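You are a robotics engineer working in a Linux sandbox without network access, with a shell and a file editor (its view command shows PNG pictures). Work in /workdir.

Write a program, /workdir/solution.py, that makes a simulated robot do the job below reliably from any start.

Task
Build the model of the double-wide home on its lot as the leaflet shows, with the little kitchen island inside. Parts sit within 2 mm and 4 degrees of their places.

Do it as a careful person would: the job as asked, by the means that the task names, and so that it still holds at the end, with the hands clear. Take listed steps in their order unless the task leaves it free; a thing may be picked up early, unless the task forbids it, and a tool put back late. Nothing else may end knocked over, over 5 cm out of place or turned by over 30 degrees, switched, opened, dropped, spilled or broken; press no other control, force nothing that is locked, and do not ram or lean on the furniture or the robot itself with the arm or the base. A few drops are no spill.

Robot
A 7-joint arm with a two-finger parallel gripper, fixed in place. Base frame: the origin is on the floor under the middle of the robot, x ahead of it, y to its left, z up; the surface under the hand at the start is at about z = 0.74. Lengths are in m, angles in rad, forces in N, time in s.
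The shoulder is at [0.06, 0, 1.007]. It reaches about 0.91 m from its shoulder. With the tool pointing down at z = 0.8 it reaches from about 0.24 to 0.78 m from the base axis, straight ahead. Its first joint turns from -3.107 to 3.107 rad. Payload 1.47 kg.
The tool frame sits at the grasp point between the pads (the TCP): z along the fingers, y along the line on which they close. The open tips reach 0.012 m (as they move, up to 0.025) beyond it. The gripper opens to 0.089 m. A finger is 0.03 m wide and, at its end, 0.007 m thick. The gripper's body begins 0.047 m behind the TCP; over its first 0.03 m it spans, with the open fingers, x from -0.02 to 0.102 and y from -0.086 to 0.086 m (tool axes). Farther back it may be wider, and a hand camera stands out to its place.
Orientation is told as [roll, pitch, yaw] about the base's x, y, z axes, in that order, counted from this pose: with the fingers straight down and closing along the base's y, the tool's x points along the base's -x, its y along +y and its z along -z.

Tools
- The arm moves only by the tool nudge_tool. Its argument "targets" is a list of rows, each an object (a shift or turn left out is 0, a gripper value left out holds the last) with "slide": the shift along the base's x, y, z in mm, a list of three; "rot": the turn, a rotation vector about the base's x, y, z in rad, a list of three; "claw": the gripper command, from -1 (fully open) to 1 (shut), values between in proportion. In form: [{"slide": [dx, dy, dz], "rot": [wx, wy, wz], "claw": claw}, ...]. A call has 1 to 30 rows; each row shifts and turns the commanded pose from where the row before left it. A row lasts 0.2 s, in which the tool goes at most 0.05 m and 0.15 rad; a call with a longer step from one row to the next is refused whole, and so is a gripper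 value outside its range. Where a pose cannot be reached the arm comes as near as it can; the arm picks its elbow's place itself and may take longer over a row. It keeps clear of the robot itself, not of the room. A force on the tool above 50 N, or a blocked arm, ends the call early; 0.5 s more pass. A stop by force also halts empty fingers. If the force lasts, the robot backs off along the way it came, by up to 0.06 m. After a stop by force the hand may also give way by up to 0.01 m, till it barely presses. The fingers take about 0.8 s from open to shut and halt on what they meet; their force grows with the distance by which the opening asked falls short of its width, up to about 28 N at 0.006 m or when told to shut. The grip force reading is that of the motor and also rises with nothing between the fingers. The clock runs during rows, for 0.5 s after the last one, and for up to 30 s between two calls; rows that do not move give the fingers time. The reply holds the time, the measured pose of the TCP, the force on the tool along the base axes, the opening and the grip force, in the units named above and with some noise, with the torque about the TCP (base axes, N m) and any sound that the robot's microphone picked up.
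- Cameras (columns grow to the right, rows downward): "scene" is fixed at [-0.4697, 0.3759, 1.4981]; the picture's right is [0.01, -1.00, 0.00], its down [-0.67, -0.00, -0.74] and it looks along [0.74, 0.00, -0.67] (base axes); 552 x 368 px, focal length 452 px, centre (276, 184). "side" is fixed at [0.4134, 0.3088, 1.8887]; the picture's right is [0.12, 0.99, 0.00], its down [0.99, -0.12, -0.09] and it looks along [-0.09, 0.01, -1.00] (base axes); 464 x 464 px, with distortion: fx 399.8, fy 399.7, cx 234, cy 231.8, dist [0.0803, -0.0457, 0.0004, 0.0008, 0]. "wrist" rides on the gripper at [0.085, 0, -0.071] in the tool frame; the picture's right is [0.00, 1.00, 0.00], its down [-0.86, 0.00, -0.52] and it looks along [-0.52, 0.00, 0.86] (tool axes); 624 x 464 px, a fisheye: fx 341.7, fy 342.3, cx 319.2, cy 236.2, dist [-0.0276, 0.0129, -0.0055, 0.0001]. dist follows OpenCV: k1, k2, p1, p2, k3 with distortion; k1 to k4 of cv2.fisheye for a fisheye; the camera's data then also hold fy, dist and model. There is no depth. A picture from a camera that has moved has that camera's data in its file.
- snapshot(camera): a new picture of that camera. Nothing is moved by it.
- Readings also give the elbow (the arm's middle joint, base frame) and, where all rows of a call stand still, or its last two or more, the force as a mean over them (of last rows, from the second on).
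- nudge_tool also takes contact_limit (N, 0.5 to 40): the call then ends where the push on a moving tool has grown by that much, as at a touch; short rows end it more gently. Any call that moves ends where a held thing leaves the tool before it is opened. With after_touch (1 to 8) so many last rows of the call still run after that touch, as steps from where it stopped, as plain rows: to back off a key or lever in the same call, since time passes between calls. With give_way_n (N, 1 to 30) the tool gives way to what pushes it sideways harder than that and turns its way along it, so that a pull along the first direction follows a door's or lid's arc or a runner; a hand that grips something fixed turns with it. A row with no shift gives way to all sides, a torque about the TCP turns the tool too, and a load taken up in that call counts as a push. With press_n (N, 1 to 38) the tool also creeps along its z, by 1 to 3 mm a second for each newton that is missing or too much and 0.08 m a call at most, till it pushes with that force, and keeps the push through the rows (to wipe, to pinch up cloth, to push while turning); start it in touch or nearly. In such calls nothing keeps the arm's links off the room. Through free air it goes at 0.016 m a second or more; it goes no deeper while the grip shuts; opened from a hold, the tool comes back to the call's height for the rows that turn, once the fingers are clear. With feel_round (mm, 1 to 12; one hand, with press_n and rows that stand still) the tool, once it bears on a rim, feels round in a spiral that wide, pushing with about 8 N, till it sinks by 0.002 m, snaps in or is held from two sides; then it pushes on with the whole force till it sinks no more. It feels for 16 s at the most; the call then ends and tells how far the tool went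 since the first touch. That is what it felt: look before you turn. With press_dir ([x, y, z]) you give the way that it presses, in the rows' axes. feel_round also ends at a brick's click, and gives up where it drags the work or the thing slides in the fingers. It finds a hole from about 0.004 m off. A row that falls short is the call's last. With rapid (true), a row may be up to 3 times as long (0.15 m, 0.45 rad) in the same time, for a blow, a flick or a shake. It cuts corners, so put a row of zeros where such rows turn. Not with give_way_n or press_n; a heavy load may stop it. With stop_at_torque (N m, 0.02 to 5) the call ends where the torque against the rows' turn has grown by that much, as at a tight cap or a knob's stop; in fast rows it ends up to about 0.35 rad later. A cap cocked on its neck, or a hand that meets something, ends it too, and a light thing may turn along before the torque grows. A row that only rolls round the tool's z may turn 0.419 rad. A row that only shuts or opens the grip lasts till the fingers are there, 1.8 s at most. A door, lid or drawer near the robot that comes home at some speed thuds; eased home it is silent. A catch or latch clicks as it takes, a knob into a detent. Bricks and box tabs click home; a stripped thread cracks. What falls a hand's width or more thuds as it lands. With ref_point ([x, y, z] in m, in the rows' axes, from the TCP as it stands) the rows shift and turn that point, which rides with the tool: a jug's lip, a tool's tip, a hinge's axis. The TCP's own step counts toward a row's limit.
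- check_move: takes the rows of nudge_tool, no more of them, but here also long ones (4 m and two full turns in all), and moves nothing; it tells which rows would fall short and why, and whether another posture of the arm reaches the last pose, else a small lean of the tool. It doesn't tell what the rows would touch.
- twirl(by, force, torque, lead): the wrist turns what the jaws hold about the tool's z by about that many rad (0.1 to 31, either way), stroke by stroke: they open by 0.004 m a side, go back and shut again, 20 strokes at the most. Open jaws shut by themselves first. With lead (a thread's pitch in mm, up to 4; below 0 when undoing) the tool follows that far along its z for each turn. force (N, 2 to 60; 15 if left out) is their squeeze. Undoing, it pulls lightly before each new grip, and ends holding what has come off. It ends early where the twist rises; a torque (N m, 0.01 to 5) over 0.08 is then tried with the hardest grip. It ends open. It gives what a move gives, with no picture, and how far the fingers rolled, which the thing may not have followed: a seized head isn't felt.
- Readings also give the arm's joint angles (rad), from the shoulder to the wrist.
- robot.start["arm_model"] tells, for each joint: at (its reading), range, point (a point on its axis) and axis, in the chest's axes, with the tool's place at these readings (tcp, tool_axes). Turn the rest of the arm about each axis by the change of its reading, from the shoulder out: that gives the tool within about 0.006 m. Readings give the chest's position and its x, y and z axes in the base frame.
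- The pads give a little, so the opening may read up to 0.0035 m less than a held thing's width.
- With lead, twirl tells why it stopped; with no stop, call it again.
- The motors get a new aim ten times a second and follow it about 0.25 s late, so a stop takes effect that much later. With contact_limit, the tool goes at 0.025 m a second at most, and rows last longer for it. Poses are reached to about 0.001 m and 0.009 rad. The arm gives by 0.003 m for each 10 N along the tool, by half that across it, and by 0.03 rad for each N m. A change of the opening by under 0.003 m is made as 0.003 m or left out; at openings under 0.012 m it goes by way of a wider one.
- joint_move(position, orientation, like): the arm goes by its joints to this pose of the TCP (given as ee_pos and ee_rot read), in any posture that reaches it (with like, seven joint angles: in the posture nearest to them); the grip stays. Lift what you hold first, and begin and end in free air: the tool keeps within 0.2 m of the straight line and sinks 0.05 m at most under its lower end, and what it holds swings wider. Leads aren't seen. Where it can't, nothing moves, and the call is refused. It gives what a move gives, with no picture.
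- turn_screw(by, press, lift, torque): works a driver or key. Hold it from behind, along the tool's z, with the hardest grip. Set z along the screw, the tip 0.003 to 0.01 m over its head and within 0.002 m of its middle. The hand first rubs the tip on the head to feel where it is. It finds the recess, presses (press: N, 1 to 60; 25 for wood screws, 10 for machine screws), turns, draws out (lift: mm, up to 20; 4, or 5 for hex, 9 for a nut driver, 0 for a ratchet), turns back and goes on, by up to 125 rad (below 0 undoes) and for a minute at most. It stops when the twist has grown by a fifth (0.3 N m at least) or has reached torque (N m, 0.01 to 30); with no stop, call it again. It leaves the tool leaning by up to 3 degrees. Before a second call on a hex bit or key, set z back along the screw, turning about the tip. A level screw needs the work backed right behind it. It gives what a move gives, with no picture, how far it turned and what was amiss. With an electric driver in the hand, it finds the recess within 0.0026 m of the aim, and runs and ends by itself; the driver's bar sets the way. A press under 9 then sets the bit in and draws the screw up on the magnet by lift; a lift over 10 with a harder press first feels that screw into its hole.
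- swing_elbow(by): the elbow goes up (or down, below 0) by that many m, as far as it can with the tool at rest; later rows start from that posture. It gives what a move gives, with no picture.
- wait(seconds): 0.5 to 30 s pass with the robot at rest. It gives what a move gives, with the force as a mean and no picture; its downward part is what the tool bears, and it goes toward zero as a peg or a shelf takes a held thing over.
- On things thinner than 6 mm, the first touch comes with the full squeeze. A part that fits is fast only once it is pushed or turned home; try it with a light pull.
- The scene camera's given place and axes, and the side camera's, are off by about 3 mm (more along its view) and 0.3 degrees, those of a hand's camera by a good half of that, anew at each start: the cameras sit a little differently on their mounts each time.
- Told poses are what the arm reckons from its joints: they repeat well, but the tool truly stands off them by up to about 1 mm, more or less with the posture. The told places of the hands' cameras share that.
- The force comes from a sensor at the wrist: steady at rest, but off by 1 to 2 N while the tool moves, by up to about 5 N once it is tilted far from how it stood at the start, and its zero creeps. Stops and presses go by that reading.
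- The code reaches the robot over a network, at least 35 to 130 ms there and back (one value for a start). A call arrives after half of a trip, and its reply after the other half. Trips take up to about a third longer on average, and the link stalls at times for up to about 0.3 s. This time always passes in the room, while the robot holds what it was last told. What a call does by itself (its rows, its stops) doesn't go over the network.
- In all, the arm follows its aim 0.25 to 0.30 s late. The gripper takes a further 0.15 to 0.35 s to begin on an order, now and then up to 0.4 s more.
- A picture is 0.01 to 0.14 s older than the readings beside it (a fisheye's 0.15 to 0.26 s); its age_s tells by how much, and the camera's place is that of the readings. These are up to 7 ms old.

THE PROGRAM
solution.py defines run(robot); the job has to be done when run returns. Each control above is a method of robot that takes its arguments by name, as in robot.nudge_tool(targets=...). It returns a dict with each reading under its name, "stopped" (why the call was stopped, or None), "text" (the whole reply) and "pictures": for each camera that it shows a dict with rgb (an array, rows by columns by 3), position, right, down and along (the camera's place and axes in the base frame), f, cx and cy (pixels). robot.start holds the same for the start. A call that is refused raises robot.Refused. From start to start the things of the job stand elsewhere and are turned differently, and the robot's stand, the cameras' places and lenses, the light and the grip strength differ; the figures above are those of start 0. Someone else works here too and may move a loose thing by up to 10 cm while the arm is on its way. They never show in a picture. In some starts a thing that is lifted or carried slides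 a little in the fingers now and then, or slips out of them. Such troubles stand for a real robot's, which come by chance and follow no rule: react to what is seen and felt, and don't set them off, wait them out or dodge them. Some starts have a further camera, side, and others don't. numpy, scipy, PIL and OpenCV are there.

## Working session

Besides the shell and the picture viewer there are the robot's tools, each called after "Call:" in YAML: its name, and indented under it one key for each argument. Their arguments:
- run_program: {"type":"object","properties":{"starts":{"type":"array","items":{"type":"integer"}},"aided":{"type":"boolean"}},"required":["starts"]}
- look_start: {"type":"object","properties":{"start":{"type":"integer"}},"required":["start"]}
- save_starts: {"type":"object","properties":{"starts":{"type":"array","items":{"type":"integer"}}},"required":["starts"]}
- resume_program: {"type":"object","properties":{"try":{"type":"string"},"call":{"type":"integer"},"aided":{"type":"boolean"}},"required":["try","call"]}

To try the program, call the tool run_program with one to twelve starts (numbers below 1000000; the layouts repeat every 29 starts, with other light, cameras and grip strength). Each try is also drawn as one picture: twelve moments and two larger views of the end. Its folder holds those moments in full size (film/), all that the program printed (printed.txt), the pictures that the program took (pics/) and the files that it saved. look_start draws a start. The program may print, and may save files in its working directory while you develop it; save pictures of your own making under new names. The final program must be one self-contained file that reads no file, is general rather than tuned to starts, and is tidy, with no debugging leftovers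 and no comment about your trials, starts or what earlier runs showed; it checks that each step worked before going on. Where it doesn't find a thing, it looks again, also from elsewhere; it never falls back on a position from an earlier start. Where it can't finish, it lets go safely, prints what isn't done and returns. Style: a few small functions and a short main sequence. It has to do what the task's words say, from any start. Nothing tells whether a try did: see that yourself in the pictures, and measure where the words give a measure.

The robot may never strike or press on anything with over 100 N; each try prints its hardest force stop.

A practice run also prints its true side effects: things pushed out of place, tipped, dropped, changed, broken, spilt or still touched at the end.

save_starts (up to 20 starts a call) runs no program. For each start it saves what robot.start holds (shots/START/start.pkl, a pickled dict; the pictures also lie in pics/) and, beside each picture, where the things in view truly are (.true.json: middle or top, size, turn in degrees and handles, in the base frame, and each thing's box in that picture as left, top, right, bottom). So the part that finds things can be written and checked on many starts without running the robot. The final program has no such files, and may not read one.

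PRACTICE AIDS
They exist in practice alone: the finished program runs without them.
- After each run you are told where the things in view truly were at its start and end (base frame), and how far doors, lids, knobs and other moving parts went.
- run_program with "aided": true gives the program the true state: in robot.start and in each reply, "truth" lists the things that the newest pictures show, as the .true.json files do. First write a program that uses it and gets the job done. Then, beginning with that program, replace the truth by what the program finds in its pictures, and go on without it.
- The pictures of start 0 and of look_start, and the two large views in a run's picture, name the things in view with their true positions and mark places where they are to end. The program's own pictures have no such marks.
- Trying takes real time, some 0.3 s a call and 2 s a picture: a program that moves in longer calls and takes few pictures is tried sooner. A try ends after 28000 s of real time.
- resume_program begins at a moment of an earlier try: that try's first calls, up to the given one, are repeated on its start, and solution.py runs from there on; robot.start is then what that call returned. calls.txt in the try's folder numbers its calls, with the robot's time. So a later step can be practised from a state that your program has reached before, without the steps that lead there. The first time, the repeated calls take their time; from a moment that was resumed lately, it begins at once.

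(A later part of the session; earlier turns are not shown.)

```bash
cd /workdir; cat src/40_arm.py src/50_plan.py
```

```text
# ---------------------------------------------------------------- the arm

SHOULDER = np.array([60.0, 0.0, 1007.0])
LINKS = [(0, 0, 0), (-90, 0, 0), (90, 0, 293), (90, 52.5, 0), (90, 77.5, 342.5), (90, 0, 0), (-90, 76, 247)]
JOINT_LOW = np.array([-3.0, -1.98, -3.0, 0.0, -3.0, -1.6, -3.0])
JOINT_HIGH = np.array([3.0, 2.0, 3.0, 3.11, 3.0, 3.05, 3.0])
DOWN = np.diag([-1.0, 1.0, -1.0, 1.0])
WIDEST = 88.8
MAST = np.array([-100.0, 170.0])
POLE = obstacle(np.eye(4), lathe(*MAST, (TABLE, 62), (1700, 62)))
COLUMN = obstacle(np.eye(4), lathe(*SHOULDER[:2], (TABLE, 72), (1060, 72)))


def about(axis, angle):
    """Rotation matrices about x (0) or z (2), for one angle or many."""
    c, s = np.cos(angle), np.sin(angle)
    o, l = 0 * c, 0 * c + 1
    rows = [l, o, o, o, c, -s, o, s, c] if axis == 0 else [c, -s, o, s, c, o, o, o, l]
    return np.stack(rows, -1).reshape(*np.shape(angle), 3, 3)


def link_frames(q):
    """Origin and axes of each link, the tool last, for one posture or many."""
    p, R, frames = SHOULDER, np.eye(3), []
    for i, (turn, a, d) in enumerate(LINKS):
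        p = p + R[..., 0] * a
        R = R @ about(0, np.radians(turn)) @ about(2, np.pi - q[..., i] if i == 3 else q[..., i])
        p = p + R[..., 2] * d
        frames.append((p, R))
    return frames


def tool_at(q):
    return frame(*link_frames(q)[6])


def postures(tool):
    """Joint angles that give this tool pose, in closed form for many angles of the last joint."""
    q7 = np.tile(np.linspace(-2.99, 2.99, 300), 2)
    square = about(0, np.pi / 2)
    R6 = tool[:3, :3] @ about(2, -q7) @ square
    v = np.einsum('nji,nj->ni', R6, SHOULDER - tool[:3, 3] + 247 * tool[:3, 2] + 76 * R6[:, :, 0])
    upper, fore = np.hypot(52.5, 293), np.hypot(77.5, 342.5)
    with np.errstate(invalid='ignore'):
        q4 = np.arccos((upper ** 2 + fore ** 2 - (v * v).sum(1)) / (2 * upper * fore))
        q4 -= np.arctan2(52.5, 293) + np.arctan2(77.5, 342.5)
        v5 = (about(2, -q4) @ [-52.5, -293, 0] - [77.5, -342.5, 0]) @ square
        q6 = np.arcsin(v5[:, 2] / np.hypot(v[:, 0], v[:, 1]))
    q6 = np.r_[q6[:300], np.pi - q6[300:]] - np.arctan2(v[:, 1], v[:, 0])
    R56 = square @ about(2, q6)
    u = np.einsum('nij,nj->ni', R56, v)
    q5 = np.arctan2(v5[:, 1], v5[:, 0]) - np.arctan2(u[:, 1], u[:, 0])
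    R3 = R6 @ np.swapaxes(square @ about(2, q4) @ square @ about(2, q5) @ R56, 1, 2)
    q1, q3 = np.arctan2(R3[:, 1, 2], R3[:, 0, 2]), np.arctan2(R3[:, 2, 1], -R3[:, 2, 0])
    q2 = np.arccos(np.clip(R3[:, 2, 2], -1, 1))
    q = np.vstack([np.stack([q1 + k * np.pi, q2 * (1 - 2 * k), q3 + k * np.pi, np.pi - q4, q5, q6, q7], 1) for k in (0, 1)])
    q = (q + np.pi) % (2 * np.pi) - np.pi
    return q[((q > JOINT_LOW) & (q < JOINT_HIGH)).all(1)]


def awkwardness(q):
    """Zero for an arm that lies in one upright plane, with its joints far from their ends and its elbow off the mast."""
    from_mast = norm(link_frames(q)[3][0][..., :2] - MAST, axis=-1)
    return (abs(q[..., 2]) + 0.4 * abs(q[..., 4]) + 2 * np.maximum(abs(q[..., [4, 6]]) - [1.4, 2.85], 0).sum(-1)
            + 3 * np.maximum(abs(q[..., 3] - 1.65) - 1.25, 0) + 0.03 * np.maximum(175 - from_mast, 0))


def tip(opening):
    """How far the finger tips reach beyond the tool frame."""
    return np.sqrt(55 ** 2 - (opening / 2 - 9) ** 2) - 29.9


def hand_balls(*openings):
    """Balls (x, y, z, radius) in the tool frame that fill the fingers at these openings, the gripper and the camera."""
    side = [(0, 24, -102, 34), (0, 12, -135, 40)]
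    for opening in openings:
        half, end = opening / 2, tip(opening)
        side += [(x, half + r, end - up, r) for up, r in ((3, 3.5), (9, 4.4), (17, 5.2), (26, 6.2), (36, 7.2))
                 for x in np.linspace(r - 15.5, 15.5 - r, 5)]
        side += [(x, half + 12, end - 48, 12) for x in (-7, 7)] + [(0, half + 17, end - 66, 19), (0, half + 29, end - 64, 13)]
    middle = [(88, 0, -76, 20), (55, 0, -92, 16), (-44, 0, -108, 28), (0, 0, -180, 45), (0, 0, -240, 55)]
    return np.vstack([side, np.array(side) * [1, -1, 1, 1], middle])


def hand_shape(opening):
    """What may hide things from the wrist camera, in the tool frame."""
    y, z = opening / 2, tip(opening)
    solids = [box(-38, 38, -52, 52, -150, -62)]
    for side in (1, -1):
        solids.append(bar(-16, 16, (y + 3, z), (y + 8, z), (y + 3, z - 42), (y + 20, z - 42)) * [1, side, 1])
        solids.append(bar(-19, 19, (y + 3, z - 36), (y + 20, z - 36), (y + 36, z - 58), (y + 30, z - 72),
                          (10, -90), (10, -70)) * [1, side, 1])
    return [Solid(corners) for corners in solids]


def forearm_room(q, obstacles):
    """How far the forearm keeps from the obstacles and the mast in each posture."""
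    frames = link_frames(q)
    (elbow, _), (wrist, _) = frames[3], frames[5]
    return clearance(elbow[:, None] + (wrist - elbow)[:, None] * np.linspace(0, 1, 6)[:, None], 72, [POLE, *obstacles])


def room(q, balls, obstacles):
    """How far the forearm and these balls at the tool keep from the obstacles and the robot's stand in each posture."""
    p, R = link_frames(q)[6]
    hand = p[:, None] + balls[:, :3] @ np.swapaxes(R, 1, 2)
    return np.minimum(clearance(hand, balls[:, 3], [POLE, COLUMN, *obstacles]), forearm_room(q, obstacles))


def posture(tool, obstacles, like=None):
    """The handiest posture for a tool pose that has room and is near to like; None if there is none."""
    q = postures(tool)
    cost = awkwardness(q) + (0 if like is None else 2 * np.maximum(abs(q - like).max(1, initial=0) - 0.7, 0))
    q, cost = q[cost < 3], cost[cost < 3]
    gap = forearm_room(q, obstacles)
    return q[np.where(gap > 5, cost - gap / 50, np.inf).argmin()] if (gap > 5).any() else None


def between(a, b, step):
    """Postures from a to b such that no part of the arm goes much more than step from one to the next."""
    n = int(abs(b - a) @ [600, 600, 400, 400, 250, 250, 130] / step) + 2
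    return a + (b - a) * np.linspace(0, 1, n)[:, None]


def route(start, goal, balls, obstacles):
    """The lowest chain of postures from start to goal whose straight links keep clear, or None."""
    stops = [start, goal]
    for q in (start, goal):
        tool = tool_at(q)
        inward = unit(np.r_[SHOULDER[:2] - tool[:2, 3], 0])
        for up, back in itertools.product((0, 30, 70, 140, 260), (0, 70, 150, 250)):
            stops.append(posture(frame(inward * back + [0, 0, up]) @ tool, obstacles, q) if up or back else None)
    stops = np.array([q for q in stops if q is not None])
    places, gaps = link_frames(stops)[6][0], room(stops, balls, obstacles)
    margin = min(12, *(gaps[:2] - 1))
    queue, done = [(0.0, 0.0, [0])], set()
    while queue:
        _, cost, path = heapq.heappop(queue)
        here = path[-1]
        if here in done or len(path) > 1 and room(between(*stops[path[-2:]], 12), balls, obstacles).min() < margin:
            continue
        if here == 1:
            return stops[path]
        done.add(here)
        for k in np.flatnonzero(gaps > margin):
            more = cost + 40 + norm(places[k] - places[here]) + 2 * abs(places[k, 2] - places[here, 2])
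            heapq.heappush(queue, (more + norm(places[k] - places[1]), more, path + [k]))
    return None


class Arm:
    """The robot's controls in mm and poses, with the latest readings and the pose that the tool is aimed at."""

    def __init__(self, robot):
        self.robot, self.aim, self.width = robot, None, 0.0
        self.note(robot.start)

    def note(self, reply):
        """Takes in the readings. The width is that of what the fingers are meant to hold."""
        turn = Rotation.from_euler('xyz', reply['ee_rot']).as_matrix()
        self.tool = frame(1000 * np.array(reply['ee_pos']), turn) @ DOWN
        self.q = np.array(reply['joint angles'])
        self.opening = 1000 * reply['opening']
        self.stopped = reply.get('stopped')
        if self.aim is None or self.stopped or norm((self.aim - self.tool)[:3, 3]) > 5:
            self.aim = self.tool
        if self.width and (self.opening < self.width / 2 or 'left the tool' in (self.stopped or '')):
            self.width = 0.0
            raise Slipped('it slipped out of the fingers')

    def swing(self, q):
        """Goes by the joints to this posture."""
        tool = tool_at(q)
        angles = Rotation.from_matrix((tool @ DOWN)[:3, :3]).as_euler('xyz')
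        try:
            reply = self.robot.joint_move(position=(tool[:3, 3] / 1000).tolist(), orientation=angles.tolist(), like=q.tolist())
        except self.robot.Refused as refusal:
            raise Failed('the arm refuses the move') from refusal
        self.aim = tool
        self.note(reply)
        if self.stopped:
            raise Failed('the arm was stopped on its way')

    def slide(self, goal, step=25.0, **limits):
        """Goes straight to this tool pose, by rows of at most step."""
        shift = goal[:3, 3] - self.aim[:3, 3]
        turn = Rotation.from_matrix(goal[:3, :3] @ self.aim[:3, :3].T).as_rotvec()
        n = int(np.clip(np.ceil(max(norm(shift) / step, norm(turn) / 0.1)), 1, 30))
        self.aim = goal
        self.note(self.robot.nudge_tool(targets=[{'slide': (shift / n).tolist(), 'rot': (turn / n).tolist()}] * n, **limits))

    def press(self, force, **search):
        """Bears straight down with this force."""
        self.note(self.robot.nudge_tool(targets=[{}] * 5, press_n=force, press_dir=[0, 0, -1], **search))
        self.aim = self.tool

    def rise(self, height, step=25.0):
        self.slide(flat(z=height) @ self.aim, step)

    def open(self, opening):
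        self.width = 0.0
        self.note(self.robot.nudge_tool(targets=[{'claw': float(np.clip(1 - 2 * opening / WIDEST, -1, 1))}]))

    def picture(self):
        self.note(self.robot.wait(seconds=0.5))
        return self.robot.snapshot(camera='wrist')['pictures']['wrist']
# ---------------------------------------------------------------- choosing a grip

SPARE = 10.0
CRUISE = 115.0
RETREAT = 30.0


def slab(height):
    """The table with a layer of this height on it."""
    return obstacle(flat(z=TABLE), block(2000, 2000, -100, height))


def placed(tools, balls):
    """The centres of the tool's balls for many poses of it."""
    return tools[:, None, :3, 3] + balls[:, :3] @ np.swapaxes(tools[:, :3, :3], 1, 2)


def aloft(tool, balls, height=CRUISE):
    """The tool raised till all its balls are at this height over the table."""
    return flat(z=max(TABLE + height - (apply(tool, balls[:, :3])[:, 2] - balls[:, 3]).min(), 0)) @ tool


def load_balls(part, grip):
    """Balls on a part's edges, in the frame of the tool that holds it."""
    P = apply(inv(grip), part.shape.points[::len(part.shape.points) // 80])
    return np.c_[P, np.full(len(P), 2.0)]


def lean(tools):
    return np.arccos(np.clip(-tools[..., 2, 2], -1, 1))


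def grips(part):
    """The ways to hold a part where it lies: tool poses in its frame, widths and costs. Deep, central grips are best."""
    found = []
    ways = itertools.product((0, np.pi), np.arange(36) * np.pi / 18, (0, -4, 4, -9, 9, -16, 16, -24, 24), range(-2, 17, 2))
    flip, pitch, shift, depth = np.array(list(ways)).T
    for centre, axis, width, extra in part.holds:
        base = Rotation.align_vectors([axis], [[0, 1, 0]])[0]
        tools = twists(np.c_[np.zeros((len(flip), 3)), (base * Rotation.from_euler('zy', np.c_[flip, pitch])).as_rotvec()])
        tools[:, :3, 3] = centre + tools[:, :3, 0] * shift[:, None] + tools[:, :3, 2] * (depth - tip(width))[:, None]
        keep = lean(part.pose @ tools) < 1.1
        pad = np.array(list(itertools.product(range(-12, 13, 4), (width / 2 - 1.2, 1.2 - width / 2), range(1, 24, 2))))
        touching = part.shape.distance(placed(tools[keep], pad * [1, 1, -1] + [0, 0, tip(width)])) < 0
        area = 8 * np.minimum(*(touching[:, pad[:, 1] * side > 0].sum(1) for side in (-1, 1)))
        overlap = (touching * pad[:, 2]).max(1, initial=0)
        cost = abs(shift[keep]) / 12 - np.log(area.clip(25, 250) / 250) / 2 + (19 - overlap).clip(0) / 15 + (width < 6) / 2 + extra
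        found.append([column[area > 20] for column in (tools[keep], np.full(len(cost), width), cost)])
    return [np.concatenate(column) for column in zip(*found)]


def leeway(tools, widths, things, steps, enough, bulk=1.0):
    """How far the open hand keeps from the things when it goes back along its fingers and up by each of the steps."""
    gap = np.where(lean(tools) < 1.1, enough, 0)
    for width in set(widths):
        balls = hand_balls(width + SPARE, width + 5)
        for back, up in steps:
            todo = (widths == width) & (gap > 1)
            if todo.any():
                centres = placed(tools[todo] @ flat(z=-back), balls) + [0, 0, up]
                gap[todo] = np.minimum(gap[todo], clearance(centres, balls[:, 3] * bulk, things, enough))
    return gap


def snugness(tools, widths, part):
    """The cost of how near the open hand comes to the part that it is to hold."""
    gap = leeway(part.pose @ tools, widths, [part], ((0, 0), (15, 0), (RETREAT, 0), (RETREAT, 25), (RETREAT, 70)), 3.0)
    return np.where(gap > 1.2, (2.2 - gap).clip(0), np.inf)


def difficulty(tools, widths, things):
    """The cost of bringing the hand to each of these poses among the things, and up from it; infinite where it does not fit."""
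    gap = leeway(tools, widths, things, ((0, 0), (0, 12), (0, 30), (0, 70), (15, 0), (RETREAT, 0), (RETREAT, 30), (RETREAT, 80)), 15.0, 1.15)
    return 2.5 * lean(tools) + np.where(gap > 1, 1.2 / gap.clip(1), np.inf)


def approach(tool, balls, obstacles, height=CRUISE):
    """The postures above this tool pose and at it, or None if the arm does not get there."""
    low = posture(tool, obstacles)
    high = None if low is None else posture(aloft(tool, balls, height), obstacles, low)
    return None if high is None or room(np.array([high, low]), balls, []).min() < 8 else np.array([high, low])


def plan(part, goals, things):
    """The best grip, as (cost, tool pose in the part's frame, width, goal), to take the part to one of the goals."""
    tools, widths, costs = grips(part)
    for tool in part.shunned:
        costs += 0.6 * (norm(tools[:, :3, :3] - tool[:3, :3], axis=(1, 2)) < 0.3)
    things = [slab(0)] + [thing for thing in things if thing is not part]
    leans = np.min([lean(goal @ tools) for goal in goals], 0)
    least = np.where(leans < 1.1, costs + 2.5 * (lean(part.pose @ tools) + leans), np.inf)
    best, strains = (np.inf, None, None, None), {}

    def strain(place, k):
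        key = place.tobytes(), tools[k, :3, :3].round(2).tobytes()
        if key not in strains:
            q = approach(place @ tools[k], np.vstack([load_balls(part, tools[k]), hand_balls(widths[k])]), things)
            strains[key] = np.inf if q is None else awkwardness(q).max()
        return strains[key]

    for batch in np.array_split(np.argsort(least), len(least) // 100 + 1):
        batch = batch[least[batch] < best[0]]
        taking = costs[batch] + difficulty(part.pose @ tools[batch], widths[batch], things)
        batch, taking = batch[taking < best[0]], taking[taking < best[0]]
        taking += snugness(tools[batch], widths[batch], part)
        batch, taking = batch[taking < best[0]], taking[taking < best[0]]
        for goal in goals:
            for k, cost in zip(batch, taking + difficulty(goal @ tools[batch], widths[batch], things)):
                for place in (part.pose, goal):
                    cost += strain(place, k) if cost < best[0] else 0
                if cost < best[0]:
                    best = cost, tools[k], widths[k], goal
    return best


def free_places(part, rest, table, things):
    """For each of several headings, the pose in which the part would have most room when it rests like this on the table."""
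    others, P = [thing for thing in things if thing is not part], load_balls(part, np.eye(4))[::2]
    spots = np.array([flat(x, y) for x in range(-480, 421, 30) for y in range(-260, -119, 35)])
    places = []
    for yaw in np.arange(8) * np.pi / 4:
        poses = spots @ flat(yaw=yaw) @ rest
        x, y, _ = np.moveaxis(placed(poses, P), -1, 0)
        gaps = np.minimum(clearance(placed(table @ poses, P), 0, others, 70.0), np.min([x + 540, 450 - x, y + 345], (0, 2)))
        merit = gaps - 0.1 * abs(norm((table @ poses)[:, :2, 3] - SHOULDER[:2], axis=1) - 480)
        places += [table @ poses[merit.argmax()]] * (gaps[merit.argmax()] > 12).item()
    return places


def next_move(part, table, things):
    """The grip, width and goal of the best next move of a part, and whether that goal is its seat.

    If no good grip takes it there, it is put down: upright, or else on its side or end, or else as it lies.
    """
    direct = plan(part, part.seats(), things)
    if direct[0] < 5.5:
        return *direct[1:], True
    upright, *others = part.rests()
    level = [axis for _, axis, _, _ in part.holds if not axis[2]]
    halfway = [rest for rest in others if abs(rest[2, 2]) < 0.35 and min(abs(level @ rest[2, :3])) < 0.2]
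    for rests in ([upright], halfway, others):
        goals = [place for rest in rests for place in free_places(part, rest, table, things)]
        cost, grip, width, goal = plan(part, goals, things) if goals else (np.inf,) * 4
        if cost < direct[0]:
            return grip, width, goal, False
        if direct[0] < np.inf:
            return *direct[1:], True
    raise Failed('there is no way to grip it')
```

```bash
cd /workdir; cat src/60_site.py src/70_job.py
```

```text
# ---------------------------------------------------------------- moving about and looking

class Site:
    """What is known of the table and the things on it, with the arm's ways to move and to look there."""

    def __init__(self, robot):
        self.arm = Arm(robot)
        self.mount = inv(self.arm.tool) @ camera_pose(robot.start['pictures']['wrist'])
        self.correction, self.white, self.table = np.eye(4), None, None
        self.lot, self.leaflet = Thing('lot', lot_shape()), Thing('leaflet', leaflet_shape())
        self.parts, self.fixtures = kit(self.lot), [slab(310)]
        self.held = self.grip = None

    def things(self):
        return [thing for thing in (self.lot, self.leaflet, *self.parts) if thing.pose is not None]

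    def built(self):
        return [self.lot] + [part for part in self.parts if part.seated()]

    def to_do(self):
        return [part for part in self.parts if not part.seated()]

    def on_table(self, P):
        """At which of these spots a part may lie."""
        x, y, _ = apply(inv(self.table), P).T
        return (abs(x) < 750) & (-380 < y) & (y < 90)

    def balls(self):
        hand = hand_balls(self.arm.opening)
        return np.vstack([load_balls(self.held, self.grip), hand]) if self.arm.width else hand

    def cruise(self):
        """The height at which the hand and its load clear all parts."""
        lying = [part for part in self.parts if part.pose is not None and not (self.arm.width and part is self.held)]
        return max([CRUISE] + [apply(part.pose, part.shape.corners)[:, 2].max() - TABLE + 20 for part in lying])

    def climb(self, more=0.0):
        high = aloft(self.arm.aim, self.balls(), self.cruise() + more)
        if high[2, 3] > self.arm.tool[2, 3] + 3:
            self.arm.slide(high)

    def travel(self, goal):
        """Goes to this posture over everything on the table."""
        self.climb()
        stops = route(self.arm.q, goal, self.balls(), [slab(self.cruise() - 20)] + self.fixtures)
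        if stops is None:
            raise Failed('there is no free way')
        for a, b in zip(stops, stops[1:]):
            for q in np.linspace(a, b, int(abs(b - a).max() / 1.5) + 2)[1:]:
                self.arm.swing(q)

    def go_above(self, tool):
        stops = approach(tool, self.balls(), self.fixtures, self.cruise())
        if stops is None:
            raise Failed('the place is out of reach')
        self.travel(stops[0])

    def look(self):
        shot = self.arm.picture()
        if self.arm.width:
            self.held.pose = self.arm.tool @ inv(self.grip)
        white = np.array([1.35, 1.27, 1.16]) * shot['rgb'].mean() if self.white is None else self.white
        return Picture(shot, self.arm.tool, self.arm.opening, self.correction, white)

    def look_at(self, spot, distance, side, lean=0.0):
        """Takes a picture of a spot from above, with the camera on about this side of the hand and leaning that way."""
        obstacles, distance = [slab(self.cruise() - 20)] + self.fixtures, distance + self.cruise() - CRUISE
        for farther, more, turn in itertools.product((0, 50), (0, -0.2, 0.2, -0.45, 0.45), (0, 0.5, -0.5, 1, -1)):
            camera = flat(*spot[:2], TABLE, side + turn) @ pitched(lean + more) @ flat(z=distance + farther) @ DOWN @ flat(yaw=-np.pi / 2)
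            q = posture(camera @ inv(self.mount), obstacles)
            if q is not None and awkwardness(q) < 1.3 and room(q[None], self.balls(), obstacles) > 12:
                with contextlib.suppress(Failed):
                    self.travel(q)
                    return self.look()
        return None

    def look_round(self, spot, distance):
        """Pictures of a spot from three sides."""
        back = heading(self.table) + np.pi / 2
        pictures = [self.look_at(spot, distance, back + turn, lean) for turn, lean in ((1.3, 0.4), (0, 0), (-1.3, 0.4))]
        if not any(pictures):
            raise Failed('the camera does not get there')
        return list(filter(None, pictures))


def find_lot(site):
    """Finds the lot and the leaflet behind it from high up, and returns the pictures taken."""
    pictures = []
    for azimuth, reach in ((0.4, 350), (-0.3, 350), (1.1, 350), (0.1, 450), (0.8, 450), (-1.1, 350), (1.9, 350)):
        picture = site.look_at(SHOULDER + apply(flat(yaw=azimuth), np.array([reach, 0, 0])), 470, azimuth, 0.15)
        if picture and site.lot.pose is None:
            identify([site.lot], [picture], [], within(SHOULDER, 800))
        if picture and site.lot.pose is not None:
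            concrete = apply(site.lot.pose, stripe(-50, 50, 40, 12))
            if site.white is None:
                site.white = picture.white = np.median(picture.sample(picture.project(concrete)), 0)
            pictures.append(picture)
            identify([site.leaflet], [picture], [site.lot], within(site.lot.centre(), 450))
        if site.leaflet.pose is not None:
            return pictures
    raise Failed('the lot and its leaflet are not in sight')


def survey(site):
    """Finds the lot, the leaflet and the parts, and measures how the camera sits on the hand."""
    site.arm.rise(max(1100 - site.arm.tool[2, 3], 0))
    pictures = find_lot(site)
    stand = bar(-210, 210, (-47, 0), (47, 0), (3, 300), (8, 300))
    window = [box(-2000, 2000, 112, 500, 0, 1000), box(-2000, 2000, 96, 500, 0, 68)]
    site.fixtures = [obstacle(site.leaflet.pose, stand, *window)]
    site.table = site.leaflet.pose @ flat(x=(inv(site.leaflet.pose) @ site.lot.pose)[0, 3])
    back = heading(site.table) + np.pi / 2
    pictures += [site.look_at(site.lot.centre(), 270, back + turn, 0.3) for turn in (np.pi / 2, -np.pi / 2)]
    views = [site.look_at(apply(site.table, np.array([x, -140, 0])), 290, back) for x in (-440, -250, 250, 410)]
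    site.correction = calibrate(site.lot, list(filter(None, pictures + views)), [site.leaflet])
    for picture in filter(None, views):
        picture.pose = picture.told @ site.correction
    identify(site.parts, list(filter(None, views)), site.things(), site.on_table)
    search(site, site.arm.tool[:3, 3])


def sight_building(site, picture, about):
    """Fits the lot and all that is built on it to the picture, best of all about some pose, and tells whether they are there."""
    built, level = site.built(), flat(*site.lot.pose[:2, 3], TABLE, heading(site.lot.pose)) @ inv(site.lot.pose)
    for thing in built:
        thing.pose = level @ thing.pose
    best, move = 0.0, None
    for shift in (2, 6, 12):
        if best < 0.7:
            support, trial = fit(built, [picture], (shift, shift, 1, 0.004, 0.004, shift / 200), site.things(), level @ about)
            best, move = (support, trial) if support > best + 0.03 else (best, move)
    for thing in built * bool(best > 0.5):
        thing.pose = move @ thing.pose
    return best > 0.5


def check_lot(site, pictures):
    """Brings the place of the lot up to date, if the pictures show enough of it."""
    picture = max(pictures, key=lambda picture: picture.share(site.lot, site.things()))
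    if picture.share(site.lot, site.things()) > 0.15 and not sight_building(site, picture, site.lot.pose):
        built, before = site.built()[1:], site.lot.pose
        identify([site.lot], pictures, [site.leaflet], within(site.lot.centre(), 300))
        for part in built:
            part.pose = site.lot.pose @ inv(before) @ part.pose


def is_there(site, part, pictures):
    """Whether the pictures leave no doubt that the part is about where it was. A loose part is fitted to them."""
    share, k = max((picture.share(part, site.things()), k) for k, picture in enumerate(pictures))
    if share < (0.2 if part.seated() else 0.1):
        return True
    slack, pivot = sliding(part, 0.7 if part.seated() else 2)
    support, move = fit([part], [pictures[k]], slack, site.things(), pivot)
    if part.seated():
        return support > 0.5
    part.pose = move @ part.pose if support > 0.35 else part.pose
    return support > 0.35


def best_sighting(site, part, pictures, allowed, guesses):
    """The score and the pose of the part's clearest sighting in the pictures, with some guessed poses among those tried."""
    known = site.things()
    views, guesses = [View(picture, known) for picture in pictures], [part.at(pose) for pose in guesses]
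    found = [(judge(guess, views, known, True), guess) for guess in guesses] + sightings(part, views, known, allowed, True)
    return max(((score, seen.pose) for score, seen in found), key=lambda sighting: sighting[0], default=(0, None))


def locate(site, part, pictures):
    """Looks in the pictures for a part that may lie anyhow, and makes sure of it in new ones."""
    part.pose, seats = None, part.seats()[:2] if part.holder in site.built() else []
    score, pose = best_sighting(site, part, pictures, site.on_table, seats)
    if score > part.shape.sure / 2:
        spot = part.at(pose).centre()
        score, pose = best_sighting(site, part, site.look_round(spot, 240), within(spot, 40 + 1.3 * part.shape.high[0]), [pose, *seats])
    if score > part.shape.sure:
        part.pose = pose
        if part.seated():
            part.pose = min(part.seats(), key=part.offset)
        elif pose[2, 2] > 0.996 and abs(pose[2, 3] - TABLE) < 3:
            part.pose = flat(*pose[:2, 3], TABLE, heading(pose))


def search(site, near):
    """Looks for the parts whose place is not known, all over the table, beginning near a spot."""
    spots = apply(site.table, np.array(list(itertools.product((-450, -230, 0, 210, 400), (-220, -80), (0,)))))
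    for spot in sorted(spots, key=lambda spot: norm((spot - near)[:2])):
        missing = [part for part in site.parts if part.pose is None]
        with contextlib.suppress(Failed):
            pictures = missing and site.look_round(spot, 270)
            for part in missing:
                locate(site, part, pictures)


def take_stock(site, spot):
    """Checks all that is round a spot, and finds the parts that are not where they were."""
    pictures = site.look_round(spot, 270)
    check_lot(site, pictures)
    doubted = {part: None for part in site.parts if part.pose is None}
    doubted.update({part: part.pose for part in site.parts if part.pose is not None and not is_there(site, part, pictures)})
    for part in doubted:
        part.pose = None
    for part, pose in doubted.items():
        part.pose = pose
        if pose is None or not is_there(site, part, pictures):
            locate(site, part, pictures)
    search(site, spot)
# ---------------------------------------------------------------- handling a part

def descend(arm, tool, way=(0, 0, 1)):
    """Goes onto the line that runs this way through a tool pose, then along it to the pose, and stops at a touch."""
    start = frame(np.multiply(way, (arm.aim - tool)[:3, 3] @ way)) @ tool
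    if norm((start - arm.aim)[:3, 3]) > 1.5:
        arm.slide(start)
    arm.slide(tool, 5, contact_limit=4)
    if arm.stopped:
        raise Failed('the hand met something on its way')


def pick(site, part, grip, width):
    """Takes the part up with this grip."""
    arm, back = site.arm, flat(z=-RETREAT)
    near = [other for other in site.to_do() if other.pose is not None and other.shape.distance(apply(inv(other.pose), part.centre())) < 130]

    def sight():
        picture = site.look()
        for other in near:
            if not is_there(site, other, [picture]):
                other.pose = None
                raise Failed(f'the {other.name} is not where it was')

    site.held, site.grip = part, grip
    site.climb()
    arm.open(width + SPARE)
    site.go_above(part.pose @ grip @ back)
    sight()
    descend(arm, part.pose @ grip @ back)
    sight()
    descend(arm, part.pose @ grip, arm.aim[:3, 2])
    sight()
    miss = untwist(inv(part.pose @ grip) @ arm.tool)
    if norm(miss[:3]) > 4:
        raise Failed('the fingers are not round it')
    site.grip = grip @ twist(miss * [1, 0, 1, 0, 1, 0])
    arm.open(0)
    if not -4 < arm.opening - width < 2:
        part.pose = None
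        raise Failed('the fingers did not close on it')
    arm.width = arm.opening
    arm.rise(15, 5)


def release(site):
    arm = site.arm
    site.held.pose = arm.tool @ inv(site.grip)
    arm.open(arm.opening + SPARE)
    arm.slide(arm.aim @ flat(z=-RETREAT), 5)


def sight_load(site, picture):
    """Measures how the held part sits in the fingers, where it may have slid, and tells whether it is still about there.

    The picture does not tell how far off a small part is, so that is taken to be as deep in the fingers as it was.
    """
    tool, part = site.arm.tool, site.held
    level = tool @ pitched(np.arctan2(-tool[2, 0], -tool[2, 2]))
    support, move = fit([part], [picture], (0.3, 0.4, 0.08, 0.003, 0.001, 0.003), site.things(), tool)
    better, slip = fit([part], [picture], (2.5, 0.4, 4, 0.003, 0.07, 0.003), site.things(), level)
    if better > support + 0.08:
        centre = apply(slip, part.centre())
        ray = (centre - picture.pose[:3, 3]) * (part.centre() - centre)[2] / (centre - picture.pose[:3, 3])[2]
        support, move = better, frame(ray * part.small) @ slip
    if support > 0.4:
        site.grip = inv(move @ part.pose) @ tool
    return support > 0.4


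def insert(site, part, which):
    """Brings the held part to this one of its seats, pushes it home and lets go."""
    arm = site.arm

    def above(height, aside=0.0):
        return frame(site.lot.pose[:3, :3] @ [0, aside, height]) @ part.seats()[which] @ site.grip

    def height():
        return (arm.tool - above(0))[2, 3]

    def sight():
        picture = site.look()
        if not sight_building(site, picture, part.seats()[which]):
            raise Failed('the lot is not where it was')
        if part.holder is not site.lot:
            holder = part.holder.pose
            part.holder.pose = fit([part.holder], [picture], (0.4, 0.4, 0.2, 0.002, 0.002, 0.003), site.things(), holder)[1] @ holder
        if not sight_load(site, picture):
            raise Failed('it does not sit in the fingers as it did')

    site.go_above(above(0, part.aside))
    sight()
    descend(arm, above(part.hover, part.aside))
    sight()
    for _ in range(4):
        arm.slide(above(part.hover), 2)
        sight()
        arm.slide(above(part.hover - 2), 2)
        arm.slide(above(-2), 1.2, contact_limit=3.5)
        if part.small and 1.2 < height() - part.depth < 8:
            site.grip = flat(z=height() - part.depth) @ site.grip
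            continue
        arm.press(6)
        if height() > 2:
            arm.press(5, feel_round=4)
        if height() < part.depth - 2:
            arm.press(9)
        if height() < 2:
            return release(site)
    raise Failed('it does not go home')


def check_seat(site, part, which):
    """Looks whether the part that was just let go sits in its seat."""
    picture, part.pose = site.look(), flat(z=3) @ part.seats()[which]
    sight_building(site, picture, part.seats()[which])
    part.pose = part.seats()[which]
    support, move = fit([part], [picture], (2, 2, 2, 0.04, 0.02, 0.02), site.things(), part.pose)
    if support < 0.55 or part.offset(move @ part.pose) > 2.6:
        part.pose = None
        raise Failed('it is not seen to sit in its seat')


def set_down(site, place):
    """Lowers the held part to this place till it touches, and lets go."""
    arm = site.arm
    sight_load(site, site.look())
    arm.slide(flat(z=15) @ place @ site.grip, 5, contact_limit=4)
    if not arm.stopped:
        arm.slide(flat(z=-8) @ place @ site.grip, 1.2, contact_limit=4)
    release(site)
    site.held.pose = place


def free_hand(site):
    """Lays down what the hand holds, on a free place if it gets to one, and goes up with the fingers open."""
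    arm, part = site.arm, site.held
    if arm.width:
        things = [thing for thing in site.things() + site.fixtures if thing is not part]
        places = np.array([place for rest in part.rests() for place in free_places(part, rest, site.table, things)]).reshape(-1, 4, 4)
        costs = difficulty(places @ site.grip, np.full(len(places), arm.width), [slab(0), *things]) - places[:, 2, 2]
        for place in places[np.argsort(costs + norm((places @ site.grip - arm.tool)[:, :3, :3], axis=(1, 2)))[:6]]:
            with contextlib.suppress(Failed):
                if arm.width:
                    site.go_above(place @ site.grip)
                    set_down(site, place)
    if arm.width:
        set_down(site, flat(z=TABLE - part.centre()[2]) @ arm.tool @ inv(site.grip))
    if aloft(arm.aim, site.balls(), site.cruise() - 20)[2, 3] > arm.aim[2, 3]:
        arm.open(max(arm.opening + 4, 14))
        arm.slide(arm.aim @ flat(z=-RETREAT), 5)
    site.climb()
    arm.open(WIDEST)


# ---------------------------------------------------------------- the job

def advance(site, part):
    """Takes the part to its seat, or else to a free place from which that will be easier."""
    if part.pose is None:
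        raise Failed('it is nowhere to be seen')
    grip, width, goal, is_seat = next_move(part, site.table, site.things() + site.fixtures)
    which = np.argmin([norm(goal - seat) for seat in part.seats()])
    pick(site, part, grip, width)
    if is_seat:
        insert(site, part, which)
        check_seat(site, part, which)
    else:
        site.go_above(goal @ site.grip)
        set_down(site, goal)


def recover(site, part, why):
    """Frees the hand after a mishap, and finds out where things now are."""
    print(f'{part.name}: {why}')
    spot = site.arm.tool[:3, 3]
    if isinstance(why, Slipped):
        part.pose = None
    elif site.held is part:
        part.shunned.append(site.grip)
    with contextlib.suppress(Failed):
        free_hand(site)
        take_stock(site, spot)


def build(site):
    """Works through the leaflet till a last look finds every part in its seat, or one part has had too many tries."""
    tries = {part: 0 for part in site.parts}
    while site.to_do() and max(tries.values()) < 12:
        part = site.to_do()[0]
        tries[part] += 6 if part.pose is None else 1
        try:
            advance(site, part)
            if not site.to_do():
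                free_hand(site)
                take_stock(site, site.lot.centre())
        except Failed as why:
            recover(site, part, why)


def run(robot):
    site = Site(robot)
    try:
        survey(site)
        build(site)
    except Failed as why:
        print(f'Stopped: {why}')
    with contextlib.suppress(Failed):
        free_hand(site)
        site.climb(80)
    if site.to_do():
        print('Not built in:', ', '.join(part.name for part in site.to_do()))
```

```bash
cd /workdir/dev; cat build.py ed.py w_log.py w_chaos0.py tv.sh lk.py data.py par.sh p1.py t16.py h1.py h2.py
```

```text
import glob,sys
src='\n\n'.join(open(f).read() for f in sorted(glob.glob('/workdir/src/*.py')))
open('/workdir/dev/core.py','w').write(src)
if len(sys.argv)>1:
    open('/workdir/solution.py','w').write(src+('' if sys.argv[1]=='final' else '\n\n'+open('/workdir/dev/'+sys.argv[1]).read()))
def sub(f,a,b,n=1):
    f='/workdir/src/'+[x for x in sorted(__import__('os').listdir('/workdir/src')) if x.startswith(f)][0]
    s=open(f).read(); assert s.count(a)==n,(f,a,s.count(a)); open(f,'w').write(s.replace(a,b))
# ---- development logging wrapper
import pickle as _pk, time as _tm, sys as _sys
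np.set_printoptions(precision=2,suppress=True,linewidth=170)
_NAME={'back chassis':'model chassis','front chassis':'model chassis','grey section':'grey model section','cream section':'cream model section','island':'model island','porch':'model porch','stairway':'model stairway','canopy':'porch canopy','sign':'yard sign','tree':'model tree','lot':'model lot','leaflet':'model leaflet'}
_G=dict(n=0,t=0,site=None,truth=None,reply=None,pic=-1)
_out=open('trace.txt','w')
def _p(*a): print(f"[{_G['n']} t{_G['t']:.0f} c{_tm.process_time():.0f}]",*a,file=_out,flush=True)
class _Robot:
    def __init__(s,r): s.r=r; s.start=r.start; s.Refused=r.Refused
    def __getattr__(s,k):
        f=getattr(s.r,k)
        def g(**kw):
            try: r=f(**kw)
            except s.r.Refused as e: _p('REFUSED',k,str(e)[:200]); raise
            _G['n']+=1; _G['t']=r.get('time',_G['t']); _G['reply']=r
            if r.get('truth'): _G['truth']=r['truth']
            if k=='nudge_tool':
                rows=kw['targets']; sh=np.sum([x.get('slide',[0,0,0]) for x in rows],0)
                if 'contact_limit' in kw or r['stopped'] or 'claw' in rows[0] or 'press_n' in kw: _p('   nudge',sh,rows[0].get('claw',''),'->',1000*np.array(r['ee_pos']),'F',np.array(r['wrist_force']),'op',round(1000*r['opening'],1),(r['stopped'] or '').replace('; the commanded pose is now the measured one',''),*[l[32:] for l in r['text'].split('\n') if l.startswith('the tool went')])
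            elif r.get('stopped'): _p('  ',k,r['stopped'])
            t=r.get('text','')
            for line in t.split('\n'):
                if any(w in line.lower() for w in('sound','heard','thud','click','microphone')): _p('   ',line[:150])
            return r
        return g
def _terr(th):
    c=[t for t in _G['truth'] or [] if t['name']==_NAME.get(th.name,th.name)]
    if not c or th.pose is None: return ''
    mid=apply(th.pose,(th.shape.low+th.shape.high)/2); t=min(c,key=lambda t:norm(1000*np.array(t['centre'])-mid))
    per=np.degrees(th.turn); return f"truth-est {1000*np.array(t['centre'])-mid} yaw {(t['yaw']-np.degrees(heading(th.pose))+per/2)%per-per/2:.1f} tilt {t['tilt']}"
_look=Site.look
def look(self):
    p=_look(self); _G['pic']+=1; _G['site']=self
    _pk.dump(dict(cam={k:v for k,v in _G['reply']['pictures']['wrist'].items()},tool=p.tool,opening=self.arm.opening,q=self.arm.q,correction=self.correction,white=p.white,truth=_G['truth'],poses={t.name:t.pose for t in self.things()},built=[t.name for t in self.built],held=self.arm.width and self.held.name,by=_sys._getframe(1).f_code.co_name),open(f"look{_G['pic']:03d}.pkl",'wb'))
    x=''
    if self.arm.width and _G['truth']:
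        th=self.held; c=[t for t in _G['truth'] if t['name']==_NAME.get(th.name,th.name)]
        if c:
            mid=apply(th.pose,(th.shape.low+th.shape.high)/2); t=min(c,key=lambda t:norm(1000*np.array(t['centre'])-mid)); x=f"INHAND {apply(inv(p.tool),1000*np.array(t['centre']))-apply(inv(_G['grip0']),(th.shape.low+th.shape.high)/2)} tilt {t['tilt']}"
    _p(f"look {_G['pic']}",_sys._getframe(1).f_code.co_name,x); return p
Site.look=look
_fit=fit
def fit(things,pictures,slack,others,pivot=None):
    a=things[0].pose; pv=a if pivot is None else pivot; r=_fit(things,pictures,slack,others,pivot); by=_sys._getframe(1).f_code.co_name
    if by not in('judge',):
        d=untwist(inv(pv)@things[0].pose@inv(a)@pv); _p(f'   fit {things[0].name}+{len(things)-1} {r[0]:.2f}/{r[1]}',d[:3],1000*d[3:],_terr(things[0]))
    return r
_judge=judge
def judge(thing,pictures,others):
    a=thing.pose; r=_judge(thing,pictures,others)
    if _sys._getframe(1).f_code.co_name!='identify': _p(f'   judge {thing.name} {r:.2f}',untwist(inv(a)@thing.pose)[[0,1,2,5]],_terr(thing))
    return r
_identify=identify
def identify(things,*a,**k):
    r=_identify(things,*a,**k)
    for t in things: _p('   identify',t.name,'-' if t.pose is None else t.pose[:3,3],_terr(t))
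    return r
_plan=plan
def plan(part,*a,**k):
    r=_plan(part,*a,**k); _p('PLAN',part.name,f'{r[0]:.1f}','' if r[1] is None else f'w{r[2]} at {r[1][:3,3]} pitch {np.degrees(np.arcsin(r[1][2,0])):.0f} head {np.degrees(heading(r[1])):.0f}'); return r
plan.__name__='plan'
_cal=calibrate
def calibrate(*a): X=_cal(*a); v=untwist(X); _p('CALIB',v[:3],1000*v[3:]); return X
_init=Failed.__init__
def _finit(self,*a): _init(self,*a); _p('FAILED',*a)
Failed.__init__=_finit
_slide=Arm.slide
def slide(self,goal,*a,**k):
    d=untwist(goal@inv(self.tool)); sh=(goal-self.tool)[:3,3]; _slide(self,goal,*a,**k)
    if _sys._getframe(1).f_code.co_name=='insert' and 'contact_limit' in k: _G['home']=goal[2,3]+2
_press=Arm.press
def press(self,f,**k): a=self.tool[:3,3]; _press(self,f,**k); _p(f'   PRESS {f} {k} from {a[2]-_G["home"]:.1f} to {self.tool[2,3]-_G["home"]:.1f}',(self.tool[:3,3]-a)[:2])
Arm.press=press
Arm.slide=slide
_run=run
def run(robot):
    _run(_Robot(robot)); _p('END')

_pick=pick
def pick(site,*a):
    _pick(site,*a); _G['grip0']=site.grip
_R=np.random.default_rng(int(1e4*abs(np.sum(__import__('os').getpid()))))
def _drop(site,tool):
    arm=site.arm; site.climb(); stops=approach(tool,site.balls(),site.fixtures)
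    path=route(arm.q,stops[0],site.balls(),[slab(CRUISE-20)]+site.fixtures)
    qs=np.vstack([between(a,b,6) for a,b in zip(path,path[1:])]); P=link_frames(qs)[6][0]; s=np.r_[0,np.cumsum(norm(np.diff(P,axis=0),axis=1))]
    k=int(np.searchsorted(s,_R.uniform(0,max(s[-1]-70,1)))); k=min(k,len(qs)-2); d=unit(P[min(k+8,len(P)-1)]-P[k])
    if k>2: site.travel(qs[k])
    v=_R.uniform(8,30); w=arm.width; arm.width=0.0; arm.aim=None
    arm.note(arm.robot.nudge_tool(targets=[{'slide':(v*d).tolist(),'claw':float(1-2*(w+8)/WIDEST)}]*3))
    _p('CHAOS',site.held.name,f'at {s[k]:.0f} of {s[-1]:.0f} v {5*v:.0f}'); raise Failed('it slipped out of the fingers')
_insert=insert
def insert(site,part,which):
    if not hasattr(part,'dropped'): part.dropped=True; _drop(site,part.seats()[which]@site.grip)
    _insert(site,part,which)
def search(site,parts,near=None):
    if near is None: return
    back=heading(site.table)+np.pi/2; missing=[p for p in parts if p.pose is None and not hasattr(p,'gone')]
    views=[p for p in (site.look_at(near,280,back),site.look_at(near,260,back+1.3,0.4),site.look_at(near,260,back-1.3,0.4)) if p]
    _pk.dump(dict(looks=list(range(_G['pic']-len(views)+1,_G['pic']+1)),names=[p.name for p in missing],near=near),open(f"case{_G['pic']:03d}.pkl",'wb'))
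    if missing: identify(missing,views,site.things(),site.on_table)
    for p in missing:
        if p.pose is None: p.gone=True
def _run(robot):
    site=Site(robot); site.arm.rise(max(1100-site.arm.tool[2,3],0)); survey(site)
    skip=_R.integers(0,9)
    for k,part in enumerate(site.parts):
        if k<skip: part.dropped=True
        if part.holder not in site.built: continue
        try: install(site,part)
        except Failed: pass
    site.climb()
#!/bin/bash
# tv.sh run [grep pattern]
cat $(ls -d /workdir/runs/$1* | tail -1)/trace.txt | sed 's/stopped in row \([0-9]*\): the force on the tool changed.*/TOUCH\1/; s/truth-est/T/; s/  */ /g; s/\[ /[/g; s/^\[\([0-9]*\) t[0-9]* c[0-9]*\]/\1/' | grep -E "${2:-.}"
from data import *
import glob
PARTS={p.name:p for p in kit(None)}; PARTS['lot']=Thing('lot',SHAPES['model lot']); PARTS['leaflet']=Thing('leaflet',SHAPES['model leaflet'])
def rdir(run): return sorted(glob.glob(f'/workdir/runs/{run}*'))[-1]
def lk(run,k):
    l=pickle.load(open(f'{rdir(run)}/look{k:03d}.pkl','rb')); p=Picture(l['cam'],l['tool'],l['opening'],l['correction'],l['white']); p.log=l
    T={n:Thing(n,PARTS[n].shape,pose,PARTS[n].turn) for n,pose in l['poses'].items()}
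    return p,T
if __name__=='__main__':
    run=sys.argv[1]; ims=[]
    for a in sys.argv[2:]:
        p,T=lk(run,int(a.rstrip('o'))); ims.append(overlay(p,list(T.values()) if a.endswith('o') else [],k=1))
    C.sheet(ims,min(3,len(ims)),'/workdir/view/a.png',sys.argv[2:])
import sys,pickle,time; sys.path.insert(0,'/workdir/dev')
from core import *
import cam as C
np.set_printoptions(precision=2,suppress=True,linewidth=170)
NAME={'back chassis':'model chassis','front chassis':'model chassis','grey section':'grey model section','cream section':'cream model section','island':'model island','porch':'model porch','stairway':'model stairway','canopy':'porch canopy','sign':'yard sign','tree':'model tree','lot':'model lot','leaflet':'model leaflet'}
SHAPES={'model lot':lot_shape(),'model leaflet':leaflet_shape(),**{NAME.get(p.name,p.name):p.shape for p in kit(None)}}
def tp(t):
    T=flat(t['centre'][0]*1000,t['centre'][1]*1000,t['foot_top_z'][0]*1000,np.radians(t['yaw']))
    return T@flat(y=2) if 'roof' in t['name'] else T
def load(s,run='010'):
    L=pickle.load(open(f'/workdir/runs/{run}_start{s}/log.pkl','rb'))
    pics=[Picture(l['cam'],l['tool'],l['opening'],np.eye(4),np.ones(3)) for l in L]
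    T={}
    for l in L:
        for t in l['truth']:
            if t['name'] in SHAPES: T[(t['name'],tuple(t['centre']) if t['name']=='model chassis' else 0)]=Thing(t['name'],SHAPES[t['name']],tp(t))
    p=pics[1]; lot=T['model lot',0]; white=np.median(p.sample(p.project(apply(lot.pose,stripe(-90,90,40,12)))),0)
    for p in pics: p.white=white
    return pics,list(T.values())
def overlay(pic,things,others=(),k=2,col=(0,0,255)):
    im=cv2.resize(C.bright(pic.image[...,::-1],.7),None,fx=k,fy=k,interpolation=cv2.INTER_CUBIC)
    if things:
      P,D=pic.edges(things,others)
      for u in (pic.project(P)+.5)*k-.5: cv2.circle(im,tuple(u.round().astype(int)),0 if k<2 else 1,col,-1)
    return im
def err(a,b,sym=1):
    v=untwist(inv(a)@b); per=2*np.pi/sym if sym else 1e-9
    return np.r_[v[:3],np.degrees((heading(inv(a)@b)+per/2)%per-per/2)]
SYM={'model chassis':2,'model island':2,'ridge cap':2,'model porch':2,'porch canopy':2,'yard sign':2,'model tree':0}

def truths(s,k,run='010'):
    L=pickle.load(open(f'/workdir/runs/{run}_start{s}/log.pkl','rb'))
    return [Thing(t['name'],SHAPES[t['name']],tp(t)) for t in L[k]['truth'] if t['name'] in SHAPES]
def close(run,name,X=np.zeros(6)):
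    out=[]
    for l in pickle.load(open(f'/workdir/runs/{run}/log.pkl','rb')):
        if not l['tag'].startswith(name) or 'under' in l['tag']: continue
        if 'read' in l:
            r=l['read']; tool=frame(1000*np.array(r['ee_pos']),Rotation.from_euler('xyz',r['ee_rot']).as_matrix())@DOWN; op=r['opening']*1000
        else: tool,op=l['tool'],l['opening']
        p=Picture(l['cam'],tool,op,twist(X),np.array([95.,90,85])); T=[Thing(t['name'],SHAPES[t['name']],tp(t)) for t in l['truth'] if t['name'] in SHAPES]
        me=[t for t in T if t.name==name]
        if me: out.append((p,min(me,key=lambda t:norm(t.pose[:3,3]-tool[:3,3])),T,l['tag']))
    return out
def graded(pic,things,others,k=2,size=None,c=None):
    im=cv2.resize(C.bright(pic.image[...,::-1],.7),None,fx=k,fy=k,interpolation=cv2.INTER_CUBIC)
    if things:
        P,D=pic.edges(things,others)
        if len(P):
            g=(pic.cues(things,others,np.eye(4),1)[2]*[.5,1,1,1,.5]).max(1)
            for u,v in zip((pic.project(P)+.5)*k-.5,g): cv2.circle(im,tuple(u.round().astype(int)),1 if k>1 else 0,(0,int(255*v),int(255*(1-v))),-1)
    return im if size is None else cv2.getRectSubPix(im,(int(size[0]*k),int(size[1]*k)),tuple(map(float,(c+.5)*k)))
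#!/bin/bash
# par.sh script items...
export OMP_NUM_THREADS=1 OPENBLAS_NUM_THREADS=1; s=$1; shift; a=(); b=(); i=0; for x in "$@"; do if ((i++%2)); then b+=($x); else a+=($x); fi; done
python3 $s ${a[@]} >/tmp/a.txt 2>&1 & python3 $s ${b[@]} >/tmp/b.txt 2>&1; wait; cat /tmp/a.txt /tmp/b.txt | sort -k2,2n
from lk import *
import core
p,T=lk('019_start13',8); lot=T['lot']; L=T['leaflet'].pose
fixed=[obstacle(L,bar(-210,210,(-47,0),(47,0),(3,300),(8,300)),box(-2000,2000,112,500,0,1000),box(-2000,2000,96,500,0,68))]
table=L@flat(x=(inv(L)@lot.pose)[0,3]); rnd=np.random.default_rng(1)
_plan=plan; last=[]
def plan(*a):
    r=_plan(*a); last.append(r[0]); return r
core.plan=plan
for i in map(int,sys.argv[1:]):
    parts=kit(lot)
    for q in parts: q.pose=T[q.name].pose
    for q in parts[:i]: q.pose=q.seats()[0]
    P=parts[i]; things=[lot]+fixed+parts; out=[]
    for r in P.rests():
        if apply(r,P.shape.middle)[2]>60: continue
        P.pose=None; pl=free_places(P,r,table,[t for t in things if t.pose is not None]); P.pose=pl[rnd.integers(len(pl))]; line='(%.1f %.1f %.1f)'%tuple(r[2,:3]+0); t0=time.time()
        for step in range(5):
            last.clear()
            try: g,w,goal,seat=next_move(P,table,things)
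            except Failed: line+=' NONE'; break
            line+=' w%.0f l%.0f/%.0f c%.1f>'%(w,np.degrees(lean(P.pose@g)),np.degrees(lean(goal@g)),min(last))+('seat' if seat else '(%.1f %.1f %.1f)'%tuple(goal[2,:3].round(1)+0)); P.pose=goal
            if seat: break
        print('p',i,P.name[:8],line,'%.0fs'%(time.time()-t0),flush=True)
from data import *
from tr import truth
for s in map(int,sys.argv[1:]):
    T=[t for t in truth(s) if t['name'] in SHAPES]; by=lambda n:[tp(t) for t in T if t['name']==n]
    lot=Thing('lot',SHAPES['model lot'],by('model lot')[0]); L=(by('model leaflet') or [lot.pose@flat(0,185)])[0]
    fixed=[obstacle(L,bar(-210,210,(-47,0),(47,0),(3,300),(8,300)),box(-2000,2000,112,500,0,1000),box(-2000,2000,96,500,0,68))]
    parts=kit(lot); line=[]; t0=time.time()
    for p in parts:
        c=by(NAME.get(p.name,p.name)); p.pose=c[-1 if p.name=='front chassis' else 0] if c else None
    for p in parts:
        if p.pose is None: p.pose=p.seats()[0]; line.append('?'); continue
        c,g,w,goal=plan(p,p.seats(),[lot]+fixed+[u for u in parts if u.pose is not None])
        r=norm(p.pose[:2,3]-SHOULDER[:2])
        if g is None: line.append(f'{p.name[:6]}:NONE(r{r:.0f})'); goal=p.seats()[0]
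        else:
            W=inv(lot.pose)@goal@g; line.append(f'{p.name[:6]}:{c:.1f}'+'RBLF'[int(round(heading(W)/np.pi*2))%4]+(f'{np.degrees(np.arcsin(W[2,0])):+.0f}' if abs(W[2,0])>.01 else ''))
        p.pose=goal
    print(s,f'{time.time()-t0:.0f}s',*line,flush=True)
from h2 import *
import core
def surveys():
    out=[]
    for d in sorted(glob.glob('/workdir/runs/0[1-9]*')):
        run=d.split('/')[-1]
        if not __import__('os').path.exists(d+'/look012.pkl') or run[:3] in('017',) or run in('015_start1','016_start4'): continue
        L=[pickle.load(open(f'{d}/look{k:03d}.pkl','rb')) for k in range(13)]
        k=[i for i,l in enumerate(L) if not np.allclose(l['correction'],np.eye(4))]
        if k and L[k[0]-1]['truth']: out.append((run,k[0]))
    return out
if __name__=='__main__':
  SV=surveys()
  for i in map(int,sys.argv[1:]):
    if i>=len(SV): continue
    run,k=SV[i]; p,T=lk(run,k); pics=[lk(run,j)[0] for j in range(k-4,k)]
    for q in pics: q.pose=q.told@p.log['correction']
    known=[T['lot'],T['leaflet']]; tr={(t['name'],tuple(t['centre'])):t for q in pics for t in q.log['truth']}.values()
    parts=kit(T['lot']); log={}; _s=sightings
    def S(thing,*a):
        r=_s(thing,*a); log[thing.shape]=r; return r
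    core.sightings=S; t0=time.time(); identify(parts,pics,known,region(known)); msg=[]
    for P in parts[1:]:
        ts=[t for t in tr if t['name']==NAME.get(P.name,P.name)]
        ok=lambda c:any(terr(c,t)[0]<5 and (P.turn<1 or P.angle(c.pose,tp(t))<.1) for t in ts)
        g=[s for s,c in log[P.shape] if ok(c)]; b=[s for s,c in log[P.shape] if not ok(c)]
        flag=''.join('' if Q.pose is not None and ok(Q) else '!MISS' if Q.pose is None else '!WRONG' for Q in parts if Q.shape is P.shape)
        msg.append('%s %.0f/%.0f%s'%(P.name[:4],100*max(g,default=0),100*max(b,default=0),flag))
    print('s',i,run[4:],f'{time.time()-t0:.0f}s',*msg,flush=True)
from t27 import *
def terr(t,tr):
    return norm(apply(t.pose,(t.shape.high+t.shape.low)/2)-1000*np.array(tr['centre'])),np.degrees(np.arccos(t.pose[2,2].clip(-1,1)))
def region(known):
    leaf=[t for t in known if t.name=='leaflet'][0]; B=inv(leaf.pose)
    return lambda P:(abs(apply(B,P)[:,1]+155)<215)
if __name__=='__main__':
    CS=cases()
    for i in (map(int,sys.argv[1:]) if len(sys.argv)>1 else range(len(CS))):
        run,looks,n,near,tr=CS[i]; L=[lk(run,k) for k in looks]; pics=[l[0] for l in L]; known=[t for m,t in L[0][1].items() if m!=n]
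        t0=time.time(); views=[View(p,known) for p in pics]; out=sorted(sightings(PARTS[n],views,known,region(known),True),key=lambda o:-o[0])
        tl=min(tr['tilt'],180-tr['tilt']) if n=='porch' else tr['tilt']; ok=lambda o:terr(o[-1],tr)[0]<4+o[-1].shape.high[0]/25 and abs(terr(o[-1],tr)[1]-tl)<8
        good=[o for o in out if ok(o)]; bad=[o for o in out if not ok(o)]; f=lambda o:'%.2f(e%.2f/%.2f c%.2f #%d) d%.0f t%.0f'%(o[0],o[1].terms[0],o[1].terms[1],o[1].terms[4].min(),o[1].rank,*terr(o[-1],tr))
        print('ok ' if out and ok(out[0]) else 'BAD',i,n[:9],tr['tilt'],f'{time.time()-t0:.0f}s','|',f(good[0]) if good else '-','| bad',f(bad[0]) if bad else '-',flush=True)
        pickle.dump([o[1].pose for o in out],open(f'/tmp/g1_{i}.pkl','wb'))
```

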